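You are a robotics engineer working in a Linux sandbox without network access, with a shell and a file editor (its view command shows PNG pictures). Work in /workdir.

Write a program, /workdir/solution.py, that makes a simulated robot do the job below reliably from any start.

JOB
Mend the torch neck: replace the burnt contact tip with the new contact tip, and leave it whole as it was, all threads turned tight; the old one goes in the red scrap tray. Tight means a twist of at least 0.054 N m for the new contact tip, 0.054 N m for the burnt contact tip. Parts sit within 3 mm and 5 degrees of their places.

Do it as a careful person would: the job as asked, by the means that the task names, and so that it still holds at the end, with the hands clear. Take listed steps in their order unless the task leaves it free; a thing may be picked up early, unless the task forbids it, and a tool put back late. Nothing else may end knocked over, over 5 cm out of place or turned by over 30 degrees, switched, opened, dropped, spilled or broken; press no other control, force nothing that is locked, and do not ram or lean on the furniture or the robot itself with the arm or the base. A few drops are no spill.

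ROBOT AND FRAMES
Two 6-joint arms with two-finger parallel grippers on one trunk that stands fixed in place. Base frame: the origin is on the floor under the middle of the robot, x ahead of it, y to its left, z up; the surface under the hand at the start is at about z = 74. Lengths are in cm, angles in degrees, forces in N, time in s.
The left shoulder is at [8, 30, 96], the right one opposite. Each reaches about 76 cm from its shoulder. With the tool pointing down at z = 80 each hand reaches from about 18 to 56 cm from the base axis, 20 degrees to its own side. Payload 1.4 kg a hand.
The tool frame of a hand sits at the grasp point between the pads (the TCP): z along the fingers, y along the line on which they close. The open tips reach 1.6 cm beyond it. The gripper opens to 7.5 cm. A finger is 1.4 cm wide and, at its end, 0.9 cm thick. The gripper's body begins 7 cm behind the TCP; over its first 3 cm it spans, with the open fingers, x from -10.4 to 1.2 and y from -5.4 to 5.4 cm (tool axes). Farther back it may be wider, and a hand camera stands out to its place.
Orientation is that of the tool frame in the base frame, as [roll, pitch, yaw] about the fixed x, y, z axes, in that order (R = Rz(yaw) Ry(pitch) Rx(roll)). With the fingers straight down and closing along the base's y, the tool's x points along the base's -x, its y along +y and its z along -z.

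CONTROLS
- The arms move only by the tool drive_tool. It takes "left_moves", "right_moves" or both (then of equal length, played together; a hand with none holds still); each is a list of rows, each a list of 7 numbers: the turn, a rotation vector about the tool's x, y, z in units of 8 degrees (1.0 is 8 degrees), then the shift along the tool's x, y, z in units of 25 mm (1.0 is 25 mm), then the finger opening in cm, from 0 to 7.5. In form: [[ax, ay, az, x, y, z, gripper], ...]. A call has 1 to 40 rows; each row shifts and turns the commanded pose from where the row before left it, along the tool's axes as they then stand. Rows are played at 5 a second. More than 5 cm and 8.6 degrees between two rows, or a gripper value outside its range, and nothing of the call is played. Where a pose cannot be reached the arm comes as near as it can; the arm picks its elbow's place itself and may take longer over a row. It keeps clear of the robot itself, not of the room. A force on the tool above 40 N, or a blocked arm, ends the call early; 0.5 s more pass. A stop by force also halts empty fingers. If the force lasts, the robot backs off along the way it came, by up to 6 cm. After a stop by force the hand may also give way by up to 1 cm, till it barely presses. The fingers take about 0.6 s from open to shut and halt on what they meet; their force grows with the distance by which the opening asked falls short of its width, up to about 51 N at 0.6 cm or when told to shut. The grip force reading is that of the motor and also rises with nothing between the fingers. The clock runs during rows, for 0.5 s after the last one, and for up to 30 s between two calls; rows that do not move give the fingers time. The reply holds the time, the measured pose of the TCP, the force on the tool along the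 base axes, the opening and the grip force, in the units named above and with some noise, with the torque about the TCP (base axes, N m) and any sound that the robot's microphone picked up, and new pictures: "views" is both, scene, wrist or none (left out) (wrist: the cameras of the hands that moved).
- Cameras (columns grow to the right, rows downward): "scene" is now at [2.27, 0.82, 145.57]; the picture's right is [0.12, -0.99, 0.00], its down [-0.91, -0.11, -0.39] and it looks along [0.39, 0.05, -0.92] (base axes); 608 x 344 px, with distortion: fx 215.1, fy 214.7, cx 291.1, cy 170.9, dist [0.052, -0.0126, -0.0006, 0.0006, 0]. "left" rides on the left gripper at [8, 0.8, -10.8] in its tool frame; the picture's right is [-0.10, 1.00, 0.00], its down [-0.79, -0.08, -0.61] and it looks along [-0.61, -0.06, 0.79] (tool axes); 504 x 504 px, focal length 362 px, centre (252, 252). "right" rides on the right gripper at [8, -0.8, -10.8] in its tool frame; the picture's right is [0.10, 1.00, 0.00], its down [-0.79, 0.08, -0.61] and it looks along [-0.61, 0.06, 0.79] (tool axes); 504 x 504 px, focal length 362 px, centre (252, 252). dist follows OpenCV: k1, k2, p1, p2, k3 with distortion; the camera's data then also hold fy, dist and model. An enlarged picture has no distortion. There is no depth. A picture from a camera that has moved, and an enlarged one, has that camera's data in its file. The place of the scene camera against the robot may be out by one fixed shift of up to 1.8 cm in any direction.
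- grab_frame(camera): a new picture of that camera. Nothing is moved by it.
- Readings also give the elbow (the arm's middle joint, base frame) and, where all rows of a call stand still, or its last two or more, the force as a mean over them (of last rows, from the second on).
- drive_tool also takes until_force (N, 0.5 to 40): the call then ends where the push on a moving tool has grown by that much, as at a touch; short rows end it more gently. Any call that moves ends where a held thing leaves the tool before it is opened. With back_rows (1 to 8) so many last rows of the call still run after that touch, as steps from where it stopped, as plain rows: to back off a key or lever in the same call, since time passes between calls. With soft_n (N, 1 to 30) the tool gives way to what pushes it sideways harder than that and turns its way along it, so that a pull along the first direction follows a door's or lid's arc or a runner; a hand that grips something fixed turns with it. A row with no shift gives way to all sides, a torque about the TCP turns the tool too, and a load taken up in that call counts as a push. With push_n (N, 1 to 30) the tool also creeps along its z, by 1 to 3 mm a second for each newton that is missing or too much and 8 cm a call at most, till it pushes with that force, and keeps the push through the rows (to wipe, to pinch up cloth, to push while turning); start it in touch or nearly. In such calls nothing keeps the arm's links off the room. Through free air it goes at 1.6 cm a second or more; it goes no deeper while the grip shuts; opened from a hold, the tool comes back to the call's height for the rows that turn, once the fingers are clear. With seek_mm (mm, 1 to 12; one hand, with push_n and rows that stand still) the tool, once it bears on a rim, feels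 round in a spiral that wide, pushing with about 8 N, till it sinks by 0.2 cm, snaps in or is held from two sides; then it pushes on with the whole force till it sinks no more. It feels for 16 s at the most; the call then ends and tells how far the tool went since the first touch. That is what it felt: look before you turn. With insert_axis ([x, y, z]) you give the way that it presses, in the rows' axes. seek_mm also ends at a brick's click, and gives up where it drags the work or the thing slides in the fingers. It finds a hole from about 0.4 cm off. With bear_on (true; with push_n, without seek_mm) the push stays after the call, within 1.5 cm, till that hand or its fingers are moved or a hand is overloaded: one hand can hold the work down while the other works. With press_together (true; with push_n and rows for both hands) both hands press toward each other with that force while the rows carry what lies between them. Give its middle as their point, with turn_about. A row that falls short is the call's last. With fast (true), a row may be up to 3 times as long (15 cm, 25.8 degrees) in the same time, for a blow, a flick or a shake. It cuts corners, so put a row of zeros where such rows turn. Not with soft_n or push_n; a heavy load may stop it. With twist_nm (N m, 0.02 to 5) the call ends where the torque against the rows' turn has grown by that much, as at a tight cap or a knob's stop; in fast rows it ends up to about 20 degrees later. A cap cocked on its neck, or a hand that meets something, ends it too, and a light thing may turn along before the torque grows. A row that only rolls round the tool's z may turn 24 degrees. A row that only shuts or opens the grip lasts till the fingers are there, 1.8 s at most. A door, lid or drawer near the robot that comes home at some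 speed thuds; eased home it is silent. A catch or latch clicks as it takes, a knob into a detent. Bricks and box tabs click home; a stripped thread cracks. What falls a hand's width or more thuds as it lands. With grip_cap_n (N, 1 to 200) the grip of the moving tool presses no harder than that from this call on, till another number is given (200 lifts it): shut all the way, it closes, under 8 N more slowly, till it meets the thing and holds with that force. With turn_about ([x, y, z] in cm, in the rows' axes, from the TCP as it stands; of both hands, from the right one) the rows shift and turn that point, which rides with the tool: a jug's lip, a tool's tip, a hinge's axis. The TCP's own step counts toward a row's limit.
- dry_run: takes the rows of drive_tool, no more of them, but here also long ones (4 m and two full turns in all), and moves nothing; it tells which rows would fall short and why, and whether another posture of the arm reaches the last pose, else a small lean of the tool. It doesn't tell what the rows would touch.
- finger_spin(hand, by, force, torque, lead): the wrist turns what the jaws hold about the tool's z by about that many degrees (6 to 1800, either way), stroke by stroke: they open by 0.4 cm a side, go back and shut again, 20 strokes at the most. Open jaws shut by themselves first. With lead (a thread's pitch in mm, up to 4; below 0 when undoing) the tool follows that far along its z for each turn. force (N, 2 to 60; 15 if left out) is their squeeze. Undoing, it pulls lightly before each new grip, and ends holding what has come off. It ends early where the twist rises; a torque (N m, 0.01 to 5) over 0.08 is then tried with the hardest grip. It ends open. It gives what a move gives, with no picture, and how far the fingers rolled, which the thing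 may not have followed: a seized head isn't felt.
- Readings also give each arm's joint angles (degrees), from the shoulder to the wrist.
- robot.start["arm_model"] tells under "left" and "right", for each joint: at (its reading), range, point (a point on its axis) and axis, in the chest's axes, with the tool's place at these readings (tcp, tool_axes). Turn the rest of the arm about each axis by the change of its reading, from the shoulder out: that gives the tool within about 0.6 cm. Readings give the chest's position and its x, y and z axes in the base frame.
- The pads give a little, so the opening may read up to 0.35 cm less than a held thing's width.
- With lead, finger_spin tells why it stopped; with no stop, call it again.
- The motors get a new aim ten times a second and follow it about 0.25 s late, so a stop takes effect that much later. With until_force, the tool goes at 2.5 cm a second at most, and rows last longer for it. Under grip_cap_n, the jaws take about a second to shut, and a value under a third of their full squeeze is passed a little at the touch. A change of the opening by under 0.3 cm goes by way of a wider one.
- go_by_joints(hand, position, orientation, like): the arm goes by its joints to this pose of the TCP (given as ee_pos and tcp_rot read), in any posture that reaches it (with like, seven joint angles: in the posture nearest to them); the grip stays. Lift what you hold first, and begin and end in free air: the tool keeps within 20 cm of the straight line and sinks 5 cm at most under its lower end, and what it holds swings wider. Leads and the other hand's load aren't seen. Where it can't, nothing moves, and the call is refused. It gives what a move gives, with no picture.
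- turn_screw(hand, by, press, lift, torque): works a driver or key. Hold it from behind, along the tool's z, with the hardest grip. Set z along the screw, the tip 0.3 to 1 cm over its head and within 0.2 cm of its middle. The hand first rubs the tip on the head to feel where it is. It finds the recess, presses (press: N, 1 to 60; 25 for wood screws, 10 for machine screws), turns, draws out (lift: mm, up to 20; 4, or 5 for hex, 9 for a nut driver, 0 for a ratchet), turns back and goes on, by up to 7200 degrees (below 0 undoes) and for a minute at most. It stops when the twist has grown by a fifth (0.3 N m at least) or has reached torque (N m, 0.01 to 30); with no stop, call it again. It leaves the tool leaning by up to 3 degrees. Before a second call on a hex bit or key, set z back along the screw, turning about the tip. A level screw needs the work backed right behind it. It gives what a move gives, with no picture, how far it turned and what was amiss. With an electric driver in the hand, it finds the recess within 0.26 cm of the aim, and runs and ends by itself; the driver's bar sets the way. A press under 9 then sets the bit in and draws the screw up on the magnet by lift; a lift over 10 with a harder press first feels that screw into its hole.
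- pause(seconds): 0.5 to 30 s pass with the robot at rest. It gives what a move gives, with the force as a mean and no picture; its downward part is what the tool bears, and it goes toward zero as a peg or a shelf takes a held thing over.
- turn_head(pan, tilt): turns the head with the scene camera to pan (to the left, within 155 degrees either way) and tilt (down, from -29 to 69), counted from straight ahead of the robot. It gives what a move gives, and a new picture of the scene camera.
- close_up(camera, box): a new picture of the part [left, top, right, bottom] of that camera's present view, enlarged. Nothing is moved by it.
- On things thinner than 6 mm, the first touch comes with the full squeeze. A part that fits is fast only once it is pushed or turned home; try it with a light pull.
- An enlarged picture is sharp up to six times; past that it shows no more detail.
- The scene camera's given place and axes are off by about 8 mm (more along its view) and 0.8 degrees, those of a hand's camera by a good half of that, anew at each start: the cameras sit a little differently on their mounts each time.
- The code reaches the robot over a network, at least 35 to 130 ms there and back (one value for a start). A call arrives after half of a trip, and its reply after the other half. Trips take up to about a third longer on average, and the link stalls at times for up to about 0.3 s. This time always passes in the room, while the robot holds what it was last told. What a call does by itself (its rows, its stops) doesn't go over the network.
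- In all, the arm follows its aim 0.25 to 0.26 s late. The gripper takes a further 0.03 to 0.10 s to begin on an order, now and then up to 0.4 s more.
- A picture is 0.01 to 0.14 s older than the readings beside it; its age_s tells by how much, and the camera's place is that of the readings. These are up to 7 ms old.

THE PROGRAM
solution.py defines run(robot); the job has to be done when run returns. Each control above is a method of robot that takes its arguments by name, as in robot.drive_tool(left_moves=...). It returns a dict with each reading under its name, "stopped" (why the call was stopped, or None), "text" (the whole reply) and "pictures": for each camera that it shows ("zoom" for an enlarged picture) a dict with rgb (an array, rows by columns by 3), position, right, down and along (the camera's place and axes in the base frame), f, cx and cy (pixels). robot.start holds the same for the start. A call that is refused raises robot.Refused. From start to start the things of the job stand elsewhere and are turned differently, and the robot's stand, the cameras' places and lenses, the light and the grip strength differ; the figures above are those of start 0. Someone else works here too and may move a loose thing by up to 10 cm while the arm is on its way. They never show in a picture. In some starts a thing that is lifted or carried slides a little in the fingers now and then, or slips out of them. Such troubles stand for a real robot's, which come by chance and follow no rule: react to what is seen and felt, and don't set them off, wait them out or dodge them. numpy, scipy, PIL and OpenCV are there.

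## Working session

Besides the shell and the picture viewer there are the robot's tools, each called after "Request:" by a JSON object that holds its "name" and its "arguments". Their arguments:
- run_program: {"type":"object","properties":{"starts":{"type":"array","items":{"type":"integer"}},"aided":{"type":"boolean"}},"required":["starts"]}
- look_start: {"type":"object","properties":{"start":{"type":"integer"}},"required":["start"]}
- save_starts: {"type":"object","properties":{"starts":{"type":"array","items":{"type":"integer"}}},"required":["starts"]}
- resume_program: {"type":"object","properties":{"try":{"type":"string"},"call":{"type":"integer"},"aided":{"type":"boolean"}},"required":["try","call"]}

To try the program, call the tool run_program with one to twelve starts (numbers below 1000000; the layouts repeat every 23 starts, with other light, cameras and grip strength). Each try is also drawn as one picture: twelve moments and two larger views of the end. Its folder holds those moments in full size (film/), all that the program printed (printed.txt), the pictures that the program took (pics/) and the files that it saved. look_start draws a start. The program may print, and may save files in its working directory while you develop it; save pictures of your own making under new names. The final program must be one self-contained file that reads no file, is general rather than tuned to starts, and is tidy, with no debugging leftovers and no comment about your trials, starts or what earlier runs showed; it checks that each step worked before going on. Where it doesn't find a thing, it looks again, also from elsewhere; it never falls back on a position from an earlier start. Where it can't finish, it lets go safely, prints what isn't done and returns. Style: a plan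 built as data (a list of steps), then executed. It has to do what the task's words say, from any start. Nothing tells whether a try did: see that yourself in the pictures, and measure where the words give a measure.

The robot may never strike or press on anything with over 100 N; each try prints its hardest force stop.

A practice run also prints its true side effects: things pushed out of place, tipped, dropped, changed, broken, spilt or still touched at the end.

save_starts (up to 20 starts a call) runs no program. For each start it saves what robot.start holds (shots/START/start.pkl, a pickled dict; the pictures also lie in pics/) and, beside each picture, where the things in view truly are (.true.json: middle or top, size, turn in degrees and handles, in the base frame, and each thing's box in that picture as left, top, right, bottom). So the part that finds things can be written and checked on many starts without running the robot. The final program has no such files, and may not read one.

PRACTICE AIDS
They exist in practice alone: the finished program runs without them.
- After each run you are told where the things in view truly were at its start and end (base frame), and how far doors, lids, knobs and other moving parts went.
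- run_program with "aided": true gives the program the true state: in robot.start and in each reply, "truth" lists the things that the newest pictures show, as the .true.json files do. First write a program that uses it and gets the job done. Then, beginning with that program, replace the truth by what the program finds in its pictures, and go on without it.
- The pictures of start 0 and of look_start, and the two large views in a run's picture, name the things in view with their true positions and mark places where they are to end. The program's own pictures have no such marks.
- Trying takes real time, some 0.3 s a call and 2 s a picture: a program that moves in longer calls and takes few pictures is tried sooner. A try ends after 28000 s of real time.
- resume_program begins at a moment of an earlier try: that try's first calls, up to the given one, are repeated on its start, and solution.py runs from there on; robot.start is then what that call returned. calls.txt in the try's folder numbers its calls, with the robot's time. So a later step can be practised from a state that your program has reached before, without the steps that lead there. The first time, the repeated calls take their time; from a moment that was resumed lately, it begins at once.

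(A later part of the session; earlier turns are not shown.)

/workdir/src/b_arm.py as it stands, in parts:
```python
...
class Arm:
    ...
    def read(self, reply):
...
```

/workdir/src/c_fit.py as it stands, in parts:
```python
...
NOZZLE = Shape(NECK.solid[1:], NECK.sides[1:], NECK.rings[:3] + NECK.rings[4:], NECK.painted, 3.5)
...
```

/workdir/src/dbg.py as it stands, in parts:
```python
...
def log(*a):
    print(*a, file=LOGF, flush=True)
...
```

```bash
cd /workdir; for r in 041_start201 040_start205 041_start208 044_start236 044_start240; do echo == $r; tac runs/$r/log.txt | sed '/STEP name=push the nozzle/q' | tac | grep -v "tray\|settle" | cut -c1-150; done; python3 - <<'E'
import re,glob,numpy as np
v=[]
for f in sorted(glob.glob('/workdir/runs/0[34]*/log.txt')):
    if int(f.split('/')[-2][:3])<35: continue
    t=open(f).read()
    if 'height name=nozzle' not in t: continue
    l=[l for l in t[:t.rfind('height name=nozzle')].split('\n') if 'sight NOZZLE' in l][-1]
    a=np.array(re.findall(r'\[([^\]]*)\]',l)[1].split(),float);v.append((round(np.linalg.norm(a),1),f.split('/')[-2]))
v.sort(reverse=True);print(len(v),v[:12],np.percentile([a for a,b in v],[50,75,90]))
E
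```

```text
== 041_start201
#483 t902 STEP name=push the nozzle home
#483 t902 grip name=nozzle hand=right yaw=15 lean=22
#487 t914 sight NOZZLE q0.92 s0.92 room [39.32  6.27 85.29] [ 1.5 -0.5] tool [ 0.36  0.3  10.68] [-21.5  -1.6]
#490 t917 sight NOZZLE q0.92 s0.96 room [39.32  6.29 85.3 ] [ 1.5 -0.5] tool [0.7  0.14 6.46] [-21.5  -1.4]
#492 t920 sight NOZZLE q0.91 s0.94 room [39.3   6.22 85.3 ] [ 1.5 -0.7] tool [1.31 0.23 3.14] [-22.4  -2. ]
#495 t923 sight NOZZLE q0.91 s0.94 room [39.32  6.23 85.3 ] [ 1.4 -0.7] tool [0.94 0.12 3.22] [-21.6  -1.7]
#498   TRUE gas nozzle [39.9, 7.1, 88.7] tilt 1 yaw -178.0
#498 t927 push foot=[-0.01  0.09  0.87] force=[2.7 2.1 2.2] tilt=[ 0.9  -0.74]
#499 t928 push foot=[-0.03  0.1   0.82] force=[2.1 1.6 3.2] tilt=[-0.2  -0.43]
#500   TRUE gas nozzle [39.8, 7.1, 88.4] tilt 2 yaw -178.0
#500 t929 push foot=[-0.04  0.06  0.46] force=[1.1 1.3 6.4] tilt=[-0.49 -0.37]
#501 t930 push foot=[-0.07 -0.    0.33] force=[0.5 0.8 6.4] tilt=[-0.46 -0.15]
#502 t931 push foot=[-0.13 -0.02  0.21] force=[-0.8  0.6  9.6] tilt=[-0.57  0.03]
#503 t932 push foot=[-0.09 -0.11  0.05] force=[-1.9  0.3 12.3] tilt=[-0.63  0.3 ]
#504   TRUE gas nozzle [39.8, 7.1, 87.9] tilt 3 yaw -178.0
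#504 !! drive_tool None ['heard: snap']
#504 t932 push foot=[-0.09 -0.23 -0.38] force=[ 0.7  1.  14.9] tilt=[-0.79  0.74]
#505 t933 push foot=[-0.14 -0.3  -0.43] force=[-0.1  0.2 17.4] tilt=[-0.74  0.83]
#507 t935 pull aim=0.6 rose=0.15 force=[-0.4 -0.2 -6.6]
#512 t942 sight NOZZLE q0.92 s0.89 room [39.28  6.37 84.39] [-2.  1.] tool [ 0.54 -0.29 10.89] [-21.5  -0. ]
#512 t942 height name=nozzle height=0.05573043819113077 plain=[ 0.03  0.08 -0.01]
#512 t942 STEP name=draw the hands clear
== 040_start205
#497 t926 STEP name=push the nozzle home
#497 t926 grip name=nozzle hand=left yaw=-30 lean=38
#498 !! drive_tool None ['stops so far: 1']
#499 !! drive_tool None ['stops so far: 1']
#501 t935 sight NOZZLE q0.95 s0.88 room [ 44.69 -10.52  85.02] [2.  1.4] tool [ 1.55  0.09 10.28] [-34.8   2.7]
#502 !! go_by_joints None ['stops so far: 1']
#503 !! drive_tool None ['stops so far: 1']
#504 t939 sight NOZZLE q0.93 s0.94 room [ 44.54 -10.74  85.04] [2.  1.4] tool [ 1.19 -0.62  6.53] [-34.8   2.8]
#505 !! drive_tool None ['stops so far: 1']
#506 t942 sight NOZZLE q0.83 s0.95 room [ 44.59 -10.7   85.03] [2.  1.8] tool [ 1.72 -0.28  2.88] [-34.8   3.1]
#507 !! go_by_joints None ['stops so far: 1']
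#508 !! drive_tool None ['stops so far: 1']
#509 t945 sight NOZZLE q0.90 s0.96 room [ 44.61 -10.69  85.07] [2. 2.] tool [ 1.47 -0.13  2.93] [-34.2   2.8]
#510 !! drive_tool None ['stops so far: 1']
#511   TRUE gas nozzle [43.8, -12.6, 88.6] tilt 0 yaw -7.0
#511 !! drive_tool None ['stops so far: 1']
#512   TRUE gas nozzle [43.7, -12.7, 88.4] tilt 1 yaw -7.0
#512 !! drive_tool None ['stops so far: 1']
#512 t949 push foot=[-0.11 -0.07  0.36] force=[-1.6  3.3  4.8] tilt=[1.3  1.26]
#513 !! drive_tool None ['stops so far: 1']
#513 t950 push foot=[-0.12 -0.06  0.22] force=[-0.8  1.4  8.4] tilt=[0.56 0.36]
#514   TRUE gas nozzle [43.7, -12.7, 88.2] tilt 2 yaw -6.0
#514 !! drive_tool None ['stops so far: 1']
#514 t951 push foot=[-0.18 -0.04 -0.02] force=[-0.3  1.7 14.2] tilt=[ 0.32 -0.01]
#515   TRUE gas nozzle [43.7, -12.7, 87.9] tilt 3 yaw -7.0
#515 !! drive_tool None ['heard: snap', 'stops so far: 1']
#515 t952 push foot=[-0.2   0.03 -0.48] force=[-2.2  2.7 12.6] tilt=[ 0.29 -0.23]
#516 !! drive_tool None ['stops so far: 1']
#516 t953 push foot=[-0.2   0.09 -0.58] force=[-0.8  1.6 17.6] tilt=[ 0.34 -0.43]
#517 !! go_by_joints None ['stops so far: 1']
#518 !! drive_tool None ['stops so far: 1']
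#518 t955 pull aim=0.6 rose=0.18 force=[-0.8 -0.4 -9.8]
#519 !! drive_tool None ['stops so far: 1']
#520 !! go_by_joints None ['stops so far: 1']
#521 !! drive_tool None ['stops so far: 1']
#522 !! drive_tool None ['stops so far: 1']
#523 t962 sight NOZZLE q0.96 s0.90 room [ 44.35 -10.89  84.34] [-2.  -0.8] tool [ 1.51  0.26 10.68] [-34.6  -0.1]
#523 t962 height name=nozzle height=0.07653553750769215 plain=[-0.13 -0.25 -0.06]
#523 t962 STEP name=draw the hands clear
#524 !! drive_tool None ['stops so far: 1']
== 041_start208
#427 t855 STEP name=push the nozzle home
#427 t855 grip name=nozzle hand=right yaw=-30 lean=22
#431 t864 sight NOZZLE q0.94 s0.87 room [45.2  -3.9  85.41] [0.2 1.2] tool [ 0.77  0.08 10.35] [-21.6   1.1]
#434 t868 sight NOZZLE q0.93 s0.84 room [45.13 -3.82 85.38] [0.2 1.2] tool [ 0.9  -0.39  6.46] [-21.8   1.6]
#436 t871 sight NOZZLE q0.93 s0.88 room [45.1  -3.68 85.34] [0.2 1.3] tool [ 1.04 -0.16  3.01] [-22.2   1.4]
#439 t876 push foot=[ 0.01 -0.08  0.9 ] force=[2.4 2.6 2.1] tilt=[-0.19  0.68]
#440   TRUE gas nozzle [44.8, -3.0, 88.7] tilt 1 yaw -160.0
#440 t877 push foot=[ 0.02 -0.07  0.86] force=[1.2 1.  3.4] tilt=[-0.85 -0.09]
#441   TRUE gas nozzle [44.8, -3.1, 88.5] tilt 2 yaw -160.0
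#441 t878 push foot=[-0.02 -0.09  0.55] force=[-0.4  1.1  4.5] tilt=[-0.43 -0.62]
#442 t879 push foot=[-0.05 -0.11  0.44] force=[-0.3 -0.6  5.5] tilt=[-0.24 -0.61]
#443 t880 push foot=[-0.08 -0.1   0.36] force=[-0.2 -0.8  7.1] tilt=[ 0.07 -0.87]
#444   TRUE gas nozzle [44.9, -3.1, 88.3] tilt 2 yaw -160.0
#444 t881 push foot=[-0.14 -0.12  0.2 ] force=[-1.  -0.8 12. ] tilt=[ 0.17 -0.86]
#445   TRUE gas nozzle [44.9, -3.1, 87.9] tilt 2 yaw -160.0
#445 !! drive_tool None ['heard: snap']
#445 t882 push foot=[-0.19 -0.14 -0.24] force=[-0.3 -0.5 15.7] tilt=[ 0.46 -0.67]
#446 t883 push foot=[-0.24 -0.16 -0.29] force=[-0.4 -0.5 20. ] tilt=[ 0.55 -0.66]
#448 t885 pull aim=0.6 rose=0.12 force=[ 0.4  0.8 -7.5]
#453 t892 sight NOZZLE q0.95 s0.86 room [45.22 -3.94 84.4 ] [-0.1 -1.8] tool [ 1.11 -0.07 11.13] [-22.3   0.5]
#453 t892 height name=nozzle height=-0.02040107891261589 plain=[ 0.02 -0.05 -0.  ]
#453 t892 STEP name=draw the hands clear
== 044_start236
#387 t768 STEP name=push the nozzle home
#388   TRUE gas nozzle [44.9, -13.0, 89.2] tilt 2 yaw -96.0
#388 t769 push foot=[-0.08 -0.06  1.36] force=[ 4.2  1.5 -0.4] tilt=[1.98 0.81]
#389   TRUE gas nozzle [45.0, -13.0, 88.8] tilt 1 yaw -96.0
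#389 t770 push foot=[ 0.05 -0.06  1.03] force=[3.6 1.3 0.3] tilt=[0.76 0.42]
#390 t771 push foot=[ 0.06 -0.06  0.99] force=[2.2 1.  1.9] tilt=[0.3  0.25]
#391 t772 push foot=[ 0.06 -0.05  0.87] force=[3.  0.9 3.2] tilt=[-0.52 -0.14]
#392   TRUE gas nozzle [44.9, -13.0, 88.5] tilt 0 yaw -96.0
#392 t773 push foot=[ 0.02 -0.07  0.53] force=[2.6 0.4 5.1] tilt=[-0.52 -0.14]
#393 t774 push foot=[-0.01 -0.11  0.37] force=[2.  1.2 7.6] tilt=[-0.62 -0.11]
#394 t775 push foot=[-0.04 -0.13  0.27] force=[1.8 0.9 9.7] tilt=[-0.5  -0.04]
#395   TRUE gas nozzle [44.9, -13.0, 88.2] tilt 1 yaw -96.0
#395 t776 push foot=[-0.07 -0.15  0.1 ] force=[ 1.9  1.1 13.3] tilt=[-0.5  -0.05]
#396   TRUE gas nozzle [44.9, -13.0, 87.9] tilt 1 yaw -96.0
#396 !! drive_tool None ['heard: snap']
#396 t777 push foot=[-0.17 -0.17 -0.35] force=[ 2.2  0.6 15.3] tilt=[-0.41 -0.07]
#397 t778 push foot=[-0.21 -0.21 -0.42] force=[ 1.5  1.2 18. ] tilt=[-0.29 -0.  ]
#399 t780 pull aim=0.6 rose=0.19 force=[  0.4  -0.1 -10.6]
#404 t787 sight NOZZLE q0.94 s0.91 room [ 42.18 -13.49  84.35] [-0.8 -0.1] tool [ 0.85  0.18 11.65] [-15.5   0.4]
#404 t787 height name=nozzle height=-0.04221991078020726 plain=[ 0.05  0.03 -0.05]
#404 t787 STEP name=draw the hands clear
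== 044_start240
#410 t836 STEP name=push the nozzle home
#411   TRUE gas nozzle [43.7, -12.6, 89.1] tilt 1 yaw -135.0
#411 t838 push foot=[-0.09 -0.03  1.28] force=[2.7 1.6 0.4] tilt=[1.33 0.8 ]
#412   TRUE gas nozzle [43.8, -12.6, 88.9] tilt 1 yaw -135.0
#412 t838 push foot=[0.04 0.02 1.02] force=[3.7 1.9 0.6] tilt=[0.73 0.52]
#413 t840 push foot=[0.03 0.   0.91] force=[3.2 1.4 2. ] tilt=[-0.08  0.15]
#414   TRUE gas nozzle [43.7, -12.7, 88.7] tilt 1 yaw -135.0
#414 t840 push foot=[0.01 0.02 0.82] force=[1.7 1.8 3.1] tilt=[-0.48 -0.13]
#415   TRUE gas nozzle [43.7, -12.7, 88.5] tilt 1 yaw -135.0
#415 t842 push foot=[-0.02  0.    0.51] force=[1.7 1.1 3.6] tilt=[-0.68 -0.22]
#416 t842 push foot=[-0.06  0.    0.39] force=[1.3 0.9 5.5] tilt=[-0.59 -0.23]
#417   TRUE gas nozzle [43.7, -12.7, 88.3] tilt 1 yaw -135.0
#417 t844 push foot=[-0.09  0.03  0.2 ] force=[ 1.9  1.1 10. ] tilt=[-0.59 -0.32]
#418 t844 push foot=[-0.15  0.02  0.06] force=[ 0.6  0.4 12.5] tilt=[-0.49 -0.33]
#419   TRUE gas nozzle [43.7, -12.7, 87.9] tilt 1 yaw -135.0
#419 !! drive_tool None ['heard: snap']
#419 t846 push foot=[-0.28 -0.   -0.39] force=[ 1.9 -0.1 14.7] tilt=[-0.29 -0.33]
#420 t847 push foot=[-0.36 -0.04 -0.5 ] force=[ 0.2 -0.3 17.4] tilt=[-0.09 -0.25]
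#422 t849 pull aim=0.6 rose=0.2 force=[ -1.2   0.5 -11.1]
#427 t855 sight NOZZLE q0.94 s0.90 room [ 43.64 -10.99  84.41] [-1.1 -0.4] tool [ 1.58 -0.02 13.52] [-15.5   0.3]
#427 t855 height name=nozzle height=-0.09619701391551705 plain=[-0.01  0.01  0.01]
#427 t855 STEP name=draw the hands clear
59 [(np.float64(2.9), '038_start201'), (np.float64(2.2), '041_start201'), (np.float64(2.2), '040_start205'), (np.float64(1.8), '041_start208'), (np.float64(1.3), '038_start206'), (np.float64(1.2), '044_start240'), (np.float64(1.2), '035_start108'), (np.float64(1.1), '040_start203'), (np.float64(1.1), '039_start214'), (np.float64(1.1), '038_start208'), (np.float64(1.0), '039_start218'), (np.float64(1.0), '036_start122')] [0.8  0.95 1.2 ]
```

```bash
cd /workdir; md5sum solution.py bak/final_c9.py; wc -l src/*.py; ls; ls tools tmp | head -120
```

```text
880d1b759367a7d2dff92811acde8bca  solution.py
ff5b10288e93ac9262eb388b25f0ac58  bak/final_c9.py
   116 src/a_base.py
   311 src/b_arm.py
   231 src/c_fit.py
   210 src/d_eye.py
    58 src/dbg.py
   430 src/e_hand.py
   707 src/f_job.py
     9 src/head.py
    22 src/x_dry.py
     6 src/z_dev.py
    35 src/z_drop.py
    18 src/z_lay.py
  2153 total
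__pycache__
bak
log.txt
pics
runs
shots
solution.py
src
start0
tmp
tools
tmp:
cal.py
cov.pkl
cov.py
cov2.py
cov3.py
dry.py
dry2.py
e1.py
e10.py
e11.py
e12.py
e13.py
e14.py
e15.py
e2.py
e3.py
e4.py
e5.py
e6.py
e7.py
e8.py
e9.py
ed9.py
f1.py
f2.py
f3.py
f4.py
fing.pkl
fits8.pkl
g1.py
g2.py
h1.py
j1.py
j2.py
j3.py
k.py
k1.py
k2.py
log.pkl
log.txt
m.png
m0.png
m1.png
mock.py
offs.py
p2.py
p3.py
p4.py
prof.py
q1.py
q2.py
r1.py
r2.py
r3.py
r4.py
rect.py
rect2.py
rect3.py
res.py
rj.py
s1.py
smoke.py
sv.py
sv1.py
sv2.py
t1.py
t11.py
t12.py
t13.py
t14.py
t2.py
top.py
v1.py
v2.py

tools:
build.sh
ends.py
ends2.py
final.sh
joints.py
kin.py
lib0.py
mont.py
off.py
pk.py
prof.py
sub.py
sum.sh
views.py
vis0.py
```

```bash
cd /workdir; cp bak/final_c9.py solution.py; cat src/head.py src/a_base.py src/b_arm.py
```

```text
"""Replace the burnt contact tip of a torch neck with the new one.

The job is the list PLAN at the end of this file. Each of its steps has an action and a test of whether it is done;
run() always takes the first step that is not done, so that after a slip or a miss it goes on from where things are.

The head camera finds the things on the bench. The hand camera, once calibrated on the neck, fits models of the
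turned parts to its pictures, and the joints are nudged against their friction till the part is where it should be.
Lengths are in cm, angles in degrees unless radians are named, and forces in N.
"""
import collections
import functools
import itertools
import math

import cv2
import numpy as np
from scipy.ndimage import gaussian_filter1d
from scipy.optimize import least_squares
from scipy.spatial.transform import Rotation

UP = np.array([0.0, 0.0, 1.0])
TABLE = 74.0


class Trouble(Exception):
    """A step did not work out."""


# ---------------------------------------------------------------- geometry

def unit(v):
    return v / np.linalg.norm(v, axis=-1, keepdims=True)


def turn(vector):
    """Rotation matrix of a rotation vector in radians."""
    return cv2.Rodrigues(np.array(vector, float))[0]


def turn_vector(matrix):
    return Rotation.from_matrix(matrix).as_rotvec()


def pose(rotation, position):
    out = np.eye(4)
    out[:3, :3], out[:3, 3] = rotation, position
    return out


def apply(frame, points):
    return np.asarray(points) @ frame[:3, :3].T + frame[:3, 3]


def shifted(frame, shift):
    return pose(frame[:3, :3], frame[:3, 3] + shift)


def swung(frame, pivot, vector):
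    """The frame turned about a point of the room."""
    rotation = turn(vector)
    return pose(rotation @ frame[:3, :3], pivot + rotation @ (frame[:3, 3] - pivot))


def blend(a, b, share):
    rotation = a[:3, :3] @ turn(share * turn_vector(a[:3, :3].T @ b[:3, :3]))
    return pose(rotation, a[:3, 3] + share * (b[:3, 3] - a[:3, 3]))


def heading(yaw):
    return np.array([math.cos(math.radians(yaw)), math.sin(math.radians(yaw)), 0.0])


def yaw_of(vector):
    return math.degrees(math.atan2(vector[1], vector[0]))


def wrapped(degrees):
    return (degrees + 180) % 360 - 180


def flat_pose(point, yaw):
    """A frame that lies on the bench."""
    return pose(turn(UP * math.radians(yaw)), [point[0], point[1], TABLE])


def backed(tool, distance):
    return shifted(tool, -distance * tool[:3, 2])


def tool_pose(point, yaw, lean, held=(0.0, 0.0, 0.0)):
    """Fingers down, leaning toward yaw, with the tool's point `held` at `point`."""
    rotation = turn(UP * math.radians(yaw)) @ turn([0, -math.radians(lean), 0]) @ np.diag([-1.0, 1.0, -1.0])
    return pose(rotation, np.asarray(point) - rotation @ held)


def angle(a, b):
    return math.degrees(math.acos(np.clip(unit(a) @ unit(b), -1, 1)))


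def camera_pose(picture):
    axes = np.array([picture["right"], picture["down"], picture["along"]]).T
    return pose(Rotation.from_matrix(axes).as_matrix(), picture["position"])


def pixel(picture, points):
    """Array indices (column, row) of points given in the camera's frame."""
    flat = points[..., :2] / points[..., 2:]
    k = picture.get("dist", (0, 0))
    r2 = (flat ** 2).sum(-1, keepdims=True)
    flat = flat * (1 + k[0] * r2 + k[1] * r2 ** 2)
    return flat * [picture["f"], picture.get("fy", picture["f"])] + [picture["cx"] - 0.5, picture["cy"] - 0.5]


def ray(picture, pixels):
    """Directions (z = 1) in the camera's frame of pixels of an undistorted picture."""
    flat = (np.asarray(pixels, float) + 0.5 - [picture["cx"], picture["cy"]]) / picture["f"]
    return np.concatenate([flat, np.ones_like(flat[..., :1])], -1)


def ground(picture, pixels, level):
    """Where the rays of pixels meet a level plane."""
    camera = picture["camera"]
    rays = ray(picture, pixels) @ camera[:3, :3].T
    return camera[:3, 3] + rays * (level - camera[2, 3]) / np.minimum(rays[..., 2:], -1e-3)


# ---------------------------------------------------------------- the arm

JOINTS = [0, 1, 3, 4, 5, 6]
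FRICTION = np.array([0.4, 1.7, 1.05, 1.1, 1.05, 0.8])    # degrees by which a moving joint trails its aim
SCATTER = np.array([0.12, 0.3, 0.25, 0.2, 0.18, 0.18])   # degrees by which a short move misses
STIFFNESS = np.array([1.4, 1.4, 1.4, 0.18, 0.18, 0.18])  # N m for each degree by which a joint trails
PLAY = np.array([0.17, 0, 0, 0, 0, 0])                   # degrees of backlash to either side
# Errors that are calibrated: joint zeros, sag, camera shift, camera turn, shift of the whole arm.
ERROR_SIZE = np.array([2.0] * 6 + [1.5] * 3 + [0.45] * 3 + [0.5] * 3 + [2.0, 2.0, 0.1])
HAND_CORNERS = np.array([(-10.4, y, z) for y in (-5.4, 0, 5.4) for z in (-6.5, -10)]
                        + [(1.2, -5.4, -8), (1.2, 5.4, -8), (10.3, 0, -12), (0, 0, 1.6), (-7.9, 0, -18), (-4.4, 0, -26)])


class Arm:
    """One arm: its kinematics, the calibration of its errors, and moves that make up for friction."""

    def __init__(self, robot, side):
        self.robot, self.side = robot, side
        model = robot.start["arm_model"][side]
        chest = np.array(robot.start["chest position"])
        self.zero = np.array(model["at"])[JOINTS]
        self.limits = np.array(model["range"])[JOINTS]
        self.points = np.array(model["point"])[JOINTS] + chest
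        self.axes = unit(np.array(model["axis"])[JOINTS])
        self.home = pose(Rotation.from_matrix(np.array(model["tool_axes"]).T).as_matrix(), model["tcp"] + chest)
        self.mount = np.linalg.inv(self.home) @ camera_pose(robot.start["pictures"][side])
        self.errors = np.zeros(len(ERROR_SIZE))
        self.lag = np.array([FRICTION, FRICTION])
        self.slack = np.zeros(6)
        self.q = self.zero.copy()
        self.aim = None
        self.grip = 7.5
        self.cast = 1.0
        self.read(robot.start)

    # -- kinematics

    def chain(self, q):
        """Tool pose and Jacobian (per radian) for joint angles."""
        rotation, shift, axes, points = np.eye(3), np.zeros(3), np.empty((6, 3)), np.empty((6, 3))
        for j in range(6):
            axes[j], points[j] = rotation @ self.axes[j], rotation @ self.points[j] + shift
            step = turn(axes[j] * math.radians(q[j] - self.zero[j]))
            rotation, shift = step @ rotation, points[j] + step @ (shift - points[j])
        tool = pose(rotation, shift) @ self.home
        return tool, np.vstack([np.cross(axes, tool[:3, 3] - points).T, axes.T])

    def invert(self, tool, seed):
        """Joint angles near the seed for a tool pose, or None."""
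        q, weight = np.array(seed, float), np.array([1, 1, 1, 20, 20, 20.0])
        for _ in range(30):
            now, jacobian = self.chain(q)
            miss = np.r_[tool[:3, 3] - now[:3, 3], turn_vector(tool[:3, :3] @ now[:3, :3].T)] * weight
            if np.linalg.norm(miss) < 1e-3:
                return q
            jacobian = jacobian * weight[:, None]
            step = np.degrees(np.linalg.solve(jacobian.T @ jacobian + 0.05 * np.eye(6), jacobian.T @ miss))
            q += step * min(1, 20 / np.abs(step).max())
        return None

    def levers(self, q):
        """How much the hand's weight loads the three pitch joints."""
        tool, jacobian = self.chain(q)
        arm = tool[:3, :3] @ [-4.0, 0.0, -11.0]
        return -(jacobian[2] + np.cross(jacobian[3:].T, arm)[:, 2])[1:4] / 30

    def bias(self, q, slack, errors=None):
        """True joint angles less their readings."""
        errors = self.errors if errors is None else errors
        return errors[:6] + np.r_[0, errors[6:9] * self.levers(q), 0, 0] - slack

    def tool(self, q=None, slack=None, errors=None):
        """Where the tool truly is."""
        q, slack = self.q if q is None else q, self.slack if slack is None else slack
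        errors = self.errors if errors is None else errors
        return shifted(self.chain(q + self.bias(q, slack, errors))[0], errors[15:])

    def eye(self, errors=None):
        """The hand camera's true pose in the tool's frame."""
        errors = self.errors if errors is None else errors
        return pose(turn(np.radians(errors[12:15])) @ self.mount[:3, :3], self.mount[:3, 3] + errors[9:12])

    def camera(self):
        return self.tool() @ self.eye()

    def yaw(self):
        return yaw_of(self.tool()[:3, 1]) - 90

    def bearing(self, point):
        return yaw_of(point - self.errors[15:] - self.points[0])

    def reach(self, point):
        return np.linalg.norm((point - self.points[0])[:2])

    def seed(self, tool):
        """Joint angles from which the search for a pose converges."""
        bearing = self.bearing(tool[:3, 3])
        roll = wrapped(yaw_of(tool[:3, 1]) - 90 - bearing)
        return np.array([bearing * self.axes[0][2], 25, 90, 55, 90, roll * self.axes[5][2]])

    def solve(self, tool, seed=None, margin=3.0):
        """Readings at which the tool truly has this pose, well inside the joints' ranges, or None."""
        true = self.invert(shifted(tool, -self.errors[15:]), self.seed(tool) if seed is None else seed)
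        if true is None:
            return None
        q = true - self.bias(true, self.slack)
        q = true - self.bias(q, self.slack)
        inside = (q > self.limits[:, 0] + margin).all() and (q < self.limits[:, 1] - margin).all()
        return q if inside and q[2] > 26 + 2 * margin and self.body_gap(q) > margin - 1.5 else None

    def body_gap(self, q):
        """How far the hand is from the robot's stand, its trunk and the arm's own foot."""
        corners = apply(self.chain(q)[0], HAND_CORNERS)
        x, y, z = corners.T
        foot = np.linalg.norm((corners - self.points[0])[:, :2], axis=1)
        return min(np.maximum(x - 17, z - 90).min(), np.maximum(x - 16.5, np.abs(y) - 15).min(), foot.min() - 8.5, 80 - q[2] / 2)

    # -- talking to the robot

    def read(self, reply):
        side = self.side
        rough = np.array(reply[side + "_joint angles"])[JOINTS]
        rotation = Rotation.from_euler("xyz", reply[side + "_tcp_rot"], degrees=True).as_matrix()
        fine = self.invert(pose(rotation, reply[side + "_ee_pos"]), rough)
        q = rough if fine is None or np.abs(fine - rough).max() > 1 else fine
        self.slack = np.clip(self.slack + q - self.q, -PLAY, PLAY)
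        self.q, self.reply = q, reply
        self.opening = reply[side + "_opening"]
        self.force = np.array(reply[side + "_force"])
        self.moment = np.array(reply[side + "_moment"])

    def anchor(self):
        """Make the commanded pose a known one: the pose that the hand has now."""
        q = np.clip(self.q, self.limits[:, 0] + 1, self.limits[:, 1] - 1)
        tool = self.chain(q)[0]
        euler = Rotation.from_matrix(tool[:3, :3]).as_euler("xyz", degrees=True)
        self.read(self.robot.go_by_joints(hand=self.side, position=tool[:3, 3].tolist(), orientation=euler.tolist()))
        self.aim = q

    def send(self, aims, grip=None, **options):
        """Play joint aims as rows."""
        if self.aim is None:
            self.anchor()
        grips = np.broadcast_to(self.grip if grip is None else grip, len(aims))
        rows, last = [], self.aim
        for aim, opening in zip(aims, grips):
            aim = np.clip(aim, self.limits[:, 0] + 0.5, self.limits[:, 1] - 0.5)
            for count in itertools.count(1):
                tools = [self.chain(last + (aim - last) * k / count)[0] for k in range(count + 1)]
                steps = [np.linalg.inv(a) @ b for a, b in zip(tools, tools[1:])]
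                part = np.array([np.r_[np.degrees(turn_vector(s[:3, :3])) / 8, s[:3, 3] / 2.5, opening] for s in steps])
                if np.linalg.norm(part[:, :3], axis=1).max() < 1.05 and np.linalg.norm(part[:, 3:6], axis=1).max() < 1.9:
                    break
            rows += part.tolist()
            last = aim
        self.aim, self.grip = last, float(grips[-1])
        for first in range(0, len(rows), 40):
            self.drive(rows[first:first + 40], **options)

    def drive(self, rows, **options):
        reply = self.robot.drive_tool(**{self.side + "_moves": rows}, **options)
        self.read(reply)
        if reply["stopped"] or "out of reach" in reply["text"]:
            self.aim = None
            raise Trouble("the %s arm stopped: %s" % (self.side, reply["stopped"] or "out of reach"))

    # -- moves

    def led(self, path):
        """Aims that make the joints follow a path of joint angles in spite of their friction."""
        aims, last, way = [], self.q, np.zeros(6)
        moving = np.ptp([last] + path, axis=0) > 0.7 * SCATTER
        for q in path:
            way = np.clip(way + (q - last) / 0.06, -1, 1) * moving
            aims.append(q + way * np.where(way > 0, self.lag[0], self.lag[1]))
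            last = q
        return aims

    def follow(self, path, grip=None, **options):
        """Run along a path of joint angles and come to rest at its end."""
        aims = self.led(path)
        self.send(aims + [aims[-1]] * 2 + [path[-1]], grip, **options)

    def trace(self, tools):
        """Joint angles along a row of true tool poses."""
        path = [self.q]
        for tool in tools:
            path.append(self.solve(tool, path[-1], margin=0.5))
            if path[-1] is None:
                raise Trouble("a place is out of the %s arm's reach" % self.side)
        return path[1:]

    def line(self, target, step=1.0):
        """Joint angles along the straight way to a true tool pose."""
        start = self.tool()
        far = np.linalg.norm(target[:3, 3] - start[:3, 3])
        swing = np.degrees(np.linalg.norm(turn_vector(start[:3, :3].T @ target[:3, :3])))
        count = max(1, math.ceil(far / step), math.ceil(swing / 4))
        return self.trace(blend(start, target, k / count) for k in range(1, count + 1))

    def arc(self, start, pivot, degrees, rise=0.0):
        """Joint angles for a turn about an upright axis."""
        count = max(1, math.ceil(abs(degrees) / 5))
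        shares = np.arange(1, count + 1) / count
        return self.trace(shifted(swung(start, pivot, UP * math.radians(degrees * s)), UP * rise * s) for s in shares)

    def sweep(self, start, end, pace):
        """Joint angles on the direct way between two postures, at a share of the full pace."""
        far = np.linalg.norm(self.chain(end)[0][:3, 3] - self.chain(start)[0][:3, 3])
        count = max(1, math.ceil(max(np.abs((end - start) / [4, 4, 5, 5, 5, 7]).max(), far / 2) / pace))
        return [start + (end - start) * k / count for k in range(1, count + 1)]

    def slide(self, target, step=1.0, grip=None):
        self.follow(self.line(target, step), grip)

    def motions(self, point):
        """How a point of the tool moves (a column for each joint, per radian)."""
        tool, jacobian = self.chain(self.q)
        return jacobian[:3] + np.cross(jacobian[3:].T, tool[:3, :3] @ point).T

    def shoulder_way(self, point):
        """How a point of the tool moves when the shoulder alone raises it by 1 cm, and the joints' turn for that."""
        way = self.motions(point)[:, 1]
        return way / way[2], np.eye(6)[1] * math.degrees(1 / way[2])

    def per_newton(self, point):
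        """By how much the joints' aims must lead for a point of the tool to push straight down with 1 N."""
        return -self.motions(point)[2] / 100 / STIFFNESS

    def bob(self, point, level):
        """Bring a point of the tool to a level by the shoulder alone; friction keeps the other joints still."""
        self.anchor()
        step = self.shoulder_way(point)[1] * (level - apply(self.tool(), point)[2])
        self.follow([self.q + step * share for share in np.linspace(0.2, 1, 5)])

    def miss(self, target, point, tolerance, way=UP):
        """How far a point of the tool and the tool's attitude are from a target, in units of the tolerance
        (tool x, tool y, height, tilt, yaw), and how the joints change that. A miss along `way` is one of height."""
        now, jacobian = self.tool(), self.chain(self.q)[1]
        across = unit(now[:3, 1] * [1, 1, 0])
        scale = np.zeros((6, 6))
        scale[:3, :3] = np.array([np.cross(UP, across), across, UP]) / np.array(tolerance[:3])[:, None]
        scale[:2, 2] = -scale[:2, :2] @ way[:2]
        scale[3:, 3:] = np.diag(1 / np.radians([tolerance[3], tolerance[3], tolerance[4]]))
        jacobian[:3] = self.motions(point)
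        miss = np.r_[apply(target, point) - apply(now, point), turn_vector(target[:3, :3] @ now[:3, :3].T)]
        return scale @ miss, scale @ jacobian * math.pi / 180

    def nudge(self, miss, jacobian):
        """Move those joints that are likely to leave the least miss, and learn their friction.
        Returns whether any move promised a gain."""
        best, step = 0.8 * (miss ** 2).sum(), np.zeros(6)
        for count in range(1, 7):
            for chosen in map(list, itertools.combinations(range(6), count)):
                part = jacobian[:, chosen]
                change = np.linalg.solve(part.T @ part + 0.01 * np.eye(count), part.T @ miss)
                scatter = np.maximum(SCATTER[chosen], 1.6 * SCATTER[chosen] - np.abs(change))
                cost = ((miss - part @ change) ** 2).sum() + ((part * scatter) ** 2).sum()
                if cost < best:
                    best, step = cost, np.zeros(6)
                    step[chosen] = change
        if not step.any():
            return False
        way = np.sign(step)
        before, goal = self.q, self.q + step + np.abs(way) * (way * PLAY - self.slack)
        aim = goal + way * np.where(way > 0, self.lag[0], self.lag[1])
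        self.send([aim] * 3 + [goal])
        for j in np.flatnonzero(way):
            row = int(way[j] < 0)
            trailed = (aim[j] - self.q[j]) * way[j]
            moved = (self.q[j] - before[j]) * way[j] > 0.08
            lag = self.lag[row, j] + (0.4 * (trailed - self.lag[row, j]) if moved else 0.12)
            self.lag[row, j] = np.clip(lag, 0.4 * FRICTION[j], 1.8 * FRICTION[j])
        return True

    def settle(self, target, point, tolerance, tries=6, way=UP):
        """Nudge the joints till the tool is within the tolerance of a target. Returns the miss that is left."""
        self.anchor()
        miss, jacobian = self.miss(target, point, tolerance, way)
        for _ in range(tries):
            if np.abs(miss).max() < 1 or not self.nudge(miss, jacobian):
                break
            miss, jacobian = self.miss(target, point, tolerance, way)
        note("settle", miss=miss * np.array(tolerance)[[0, 1, 2, 3, 3, 4]], tries=_)
        if np.linalg.norm(apply(target, point) - apply(self.tool(), point)) > 1.0:
            raise Trouble("something holds up the %s hand" % self.side)
        return np.abs(miss).max()

    def fingers(self, opening, rows=4, **options):
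        """Set the opening with the arm at rest."""
        if self.aim is None:
            self.anchor()
        self.send([self.aim] * rows, opening, **options)

    # -- pictures

    def snap(self):
        picture = self.robot.grab_frame(camera=self.side)["pictures"][self.side]
        self.cast = colour_cast(picture["rgb"])
        return dict(picture, camera=self.camera(), cast=self.cast)

    def zoom(self, points, border=12, most=6):
        """An enlarged picture that takes in these points, given in the hand camera's frame."""
        view = self.robot.start["pictures"][self.side]
        size, pixels = len(view["rgb"]), pixel(view, np.reshape(points, (-1, 3)))
        low, high = pixels.min(0), pixels.max(0)
        half = int(np.clip((high - low).max() / 2 + border, size / 2 / most, size / 2))
        x, y = np.clip((low + high) / 2, half, size - half).astype(int).tolist()
        reply = self.robot.close_up(camera=self.side, box=[x - half, y - half, x + half, y + half])
        return dict(reply["pictures"]["zoom"], camera=self.camera(), cast=self.cast)
```

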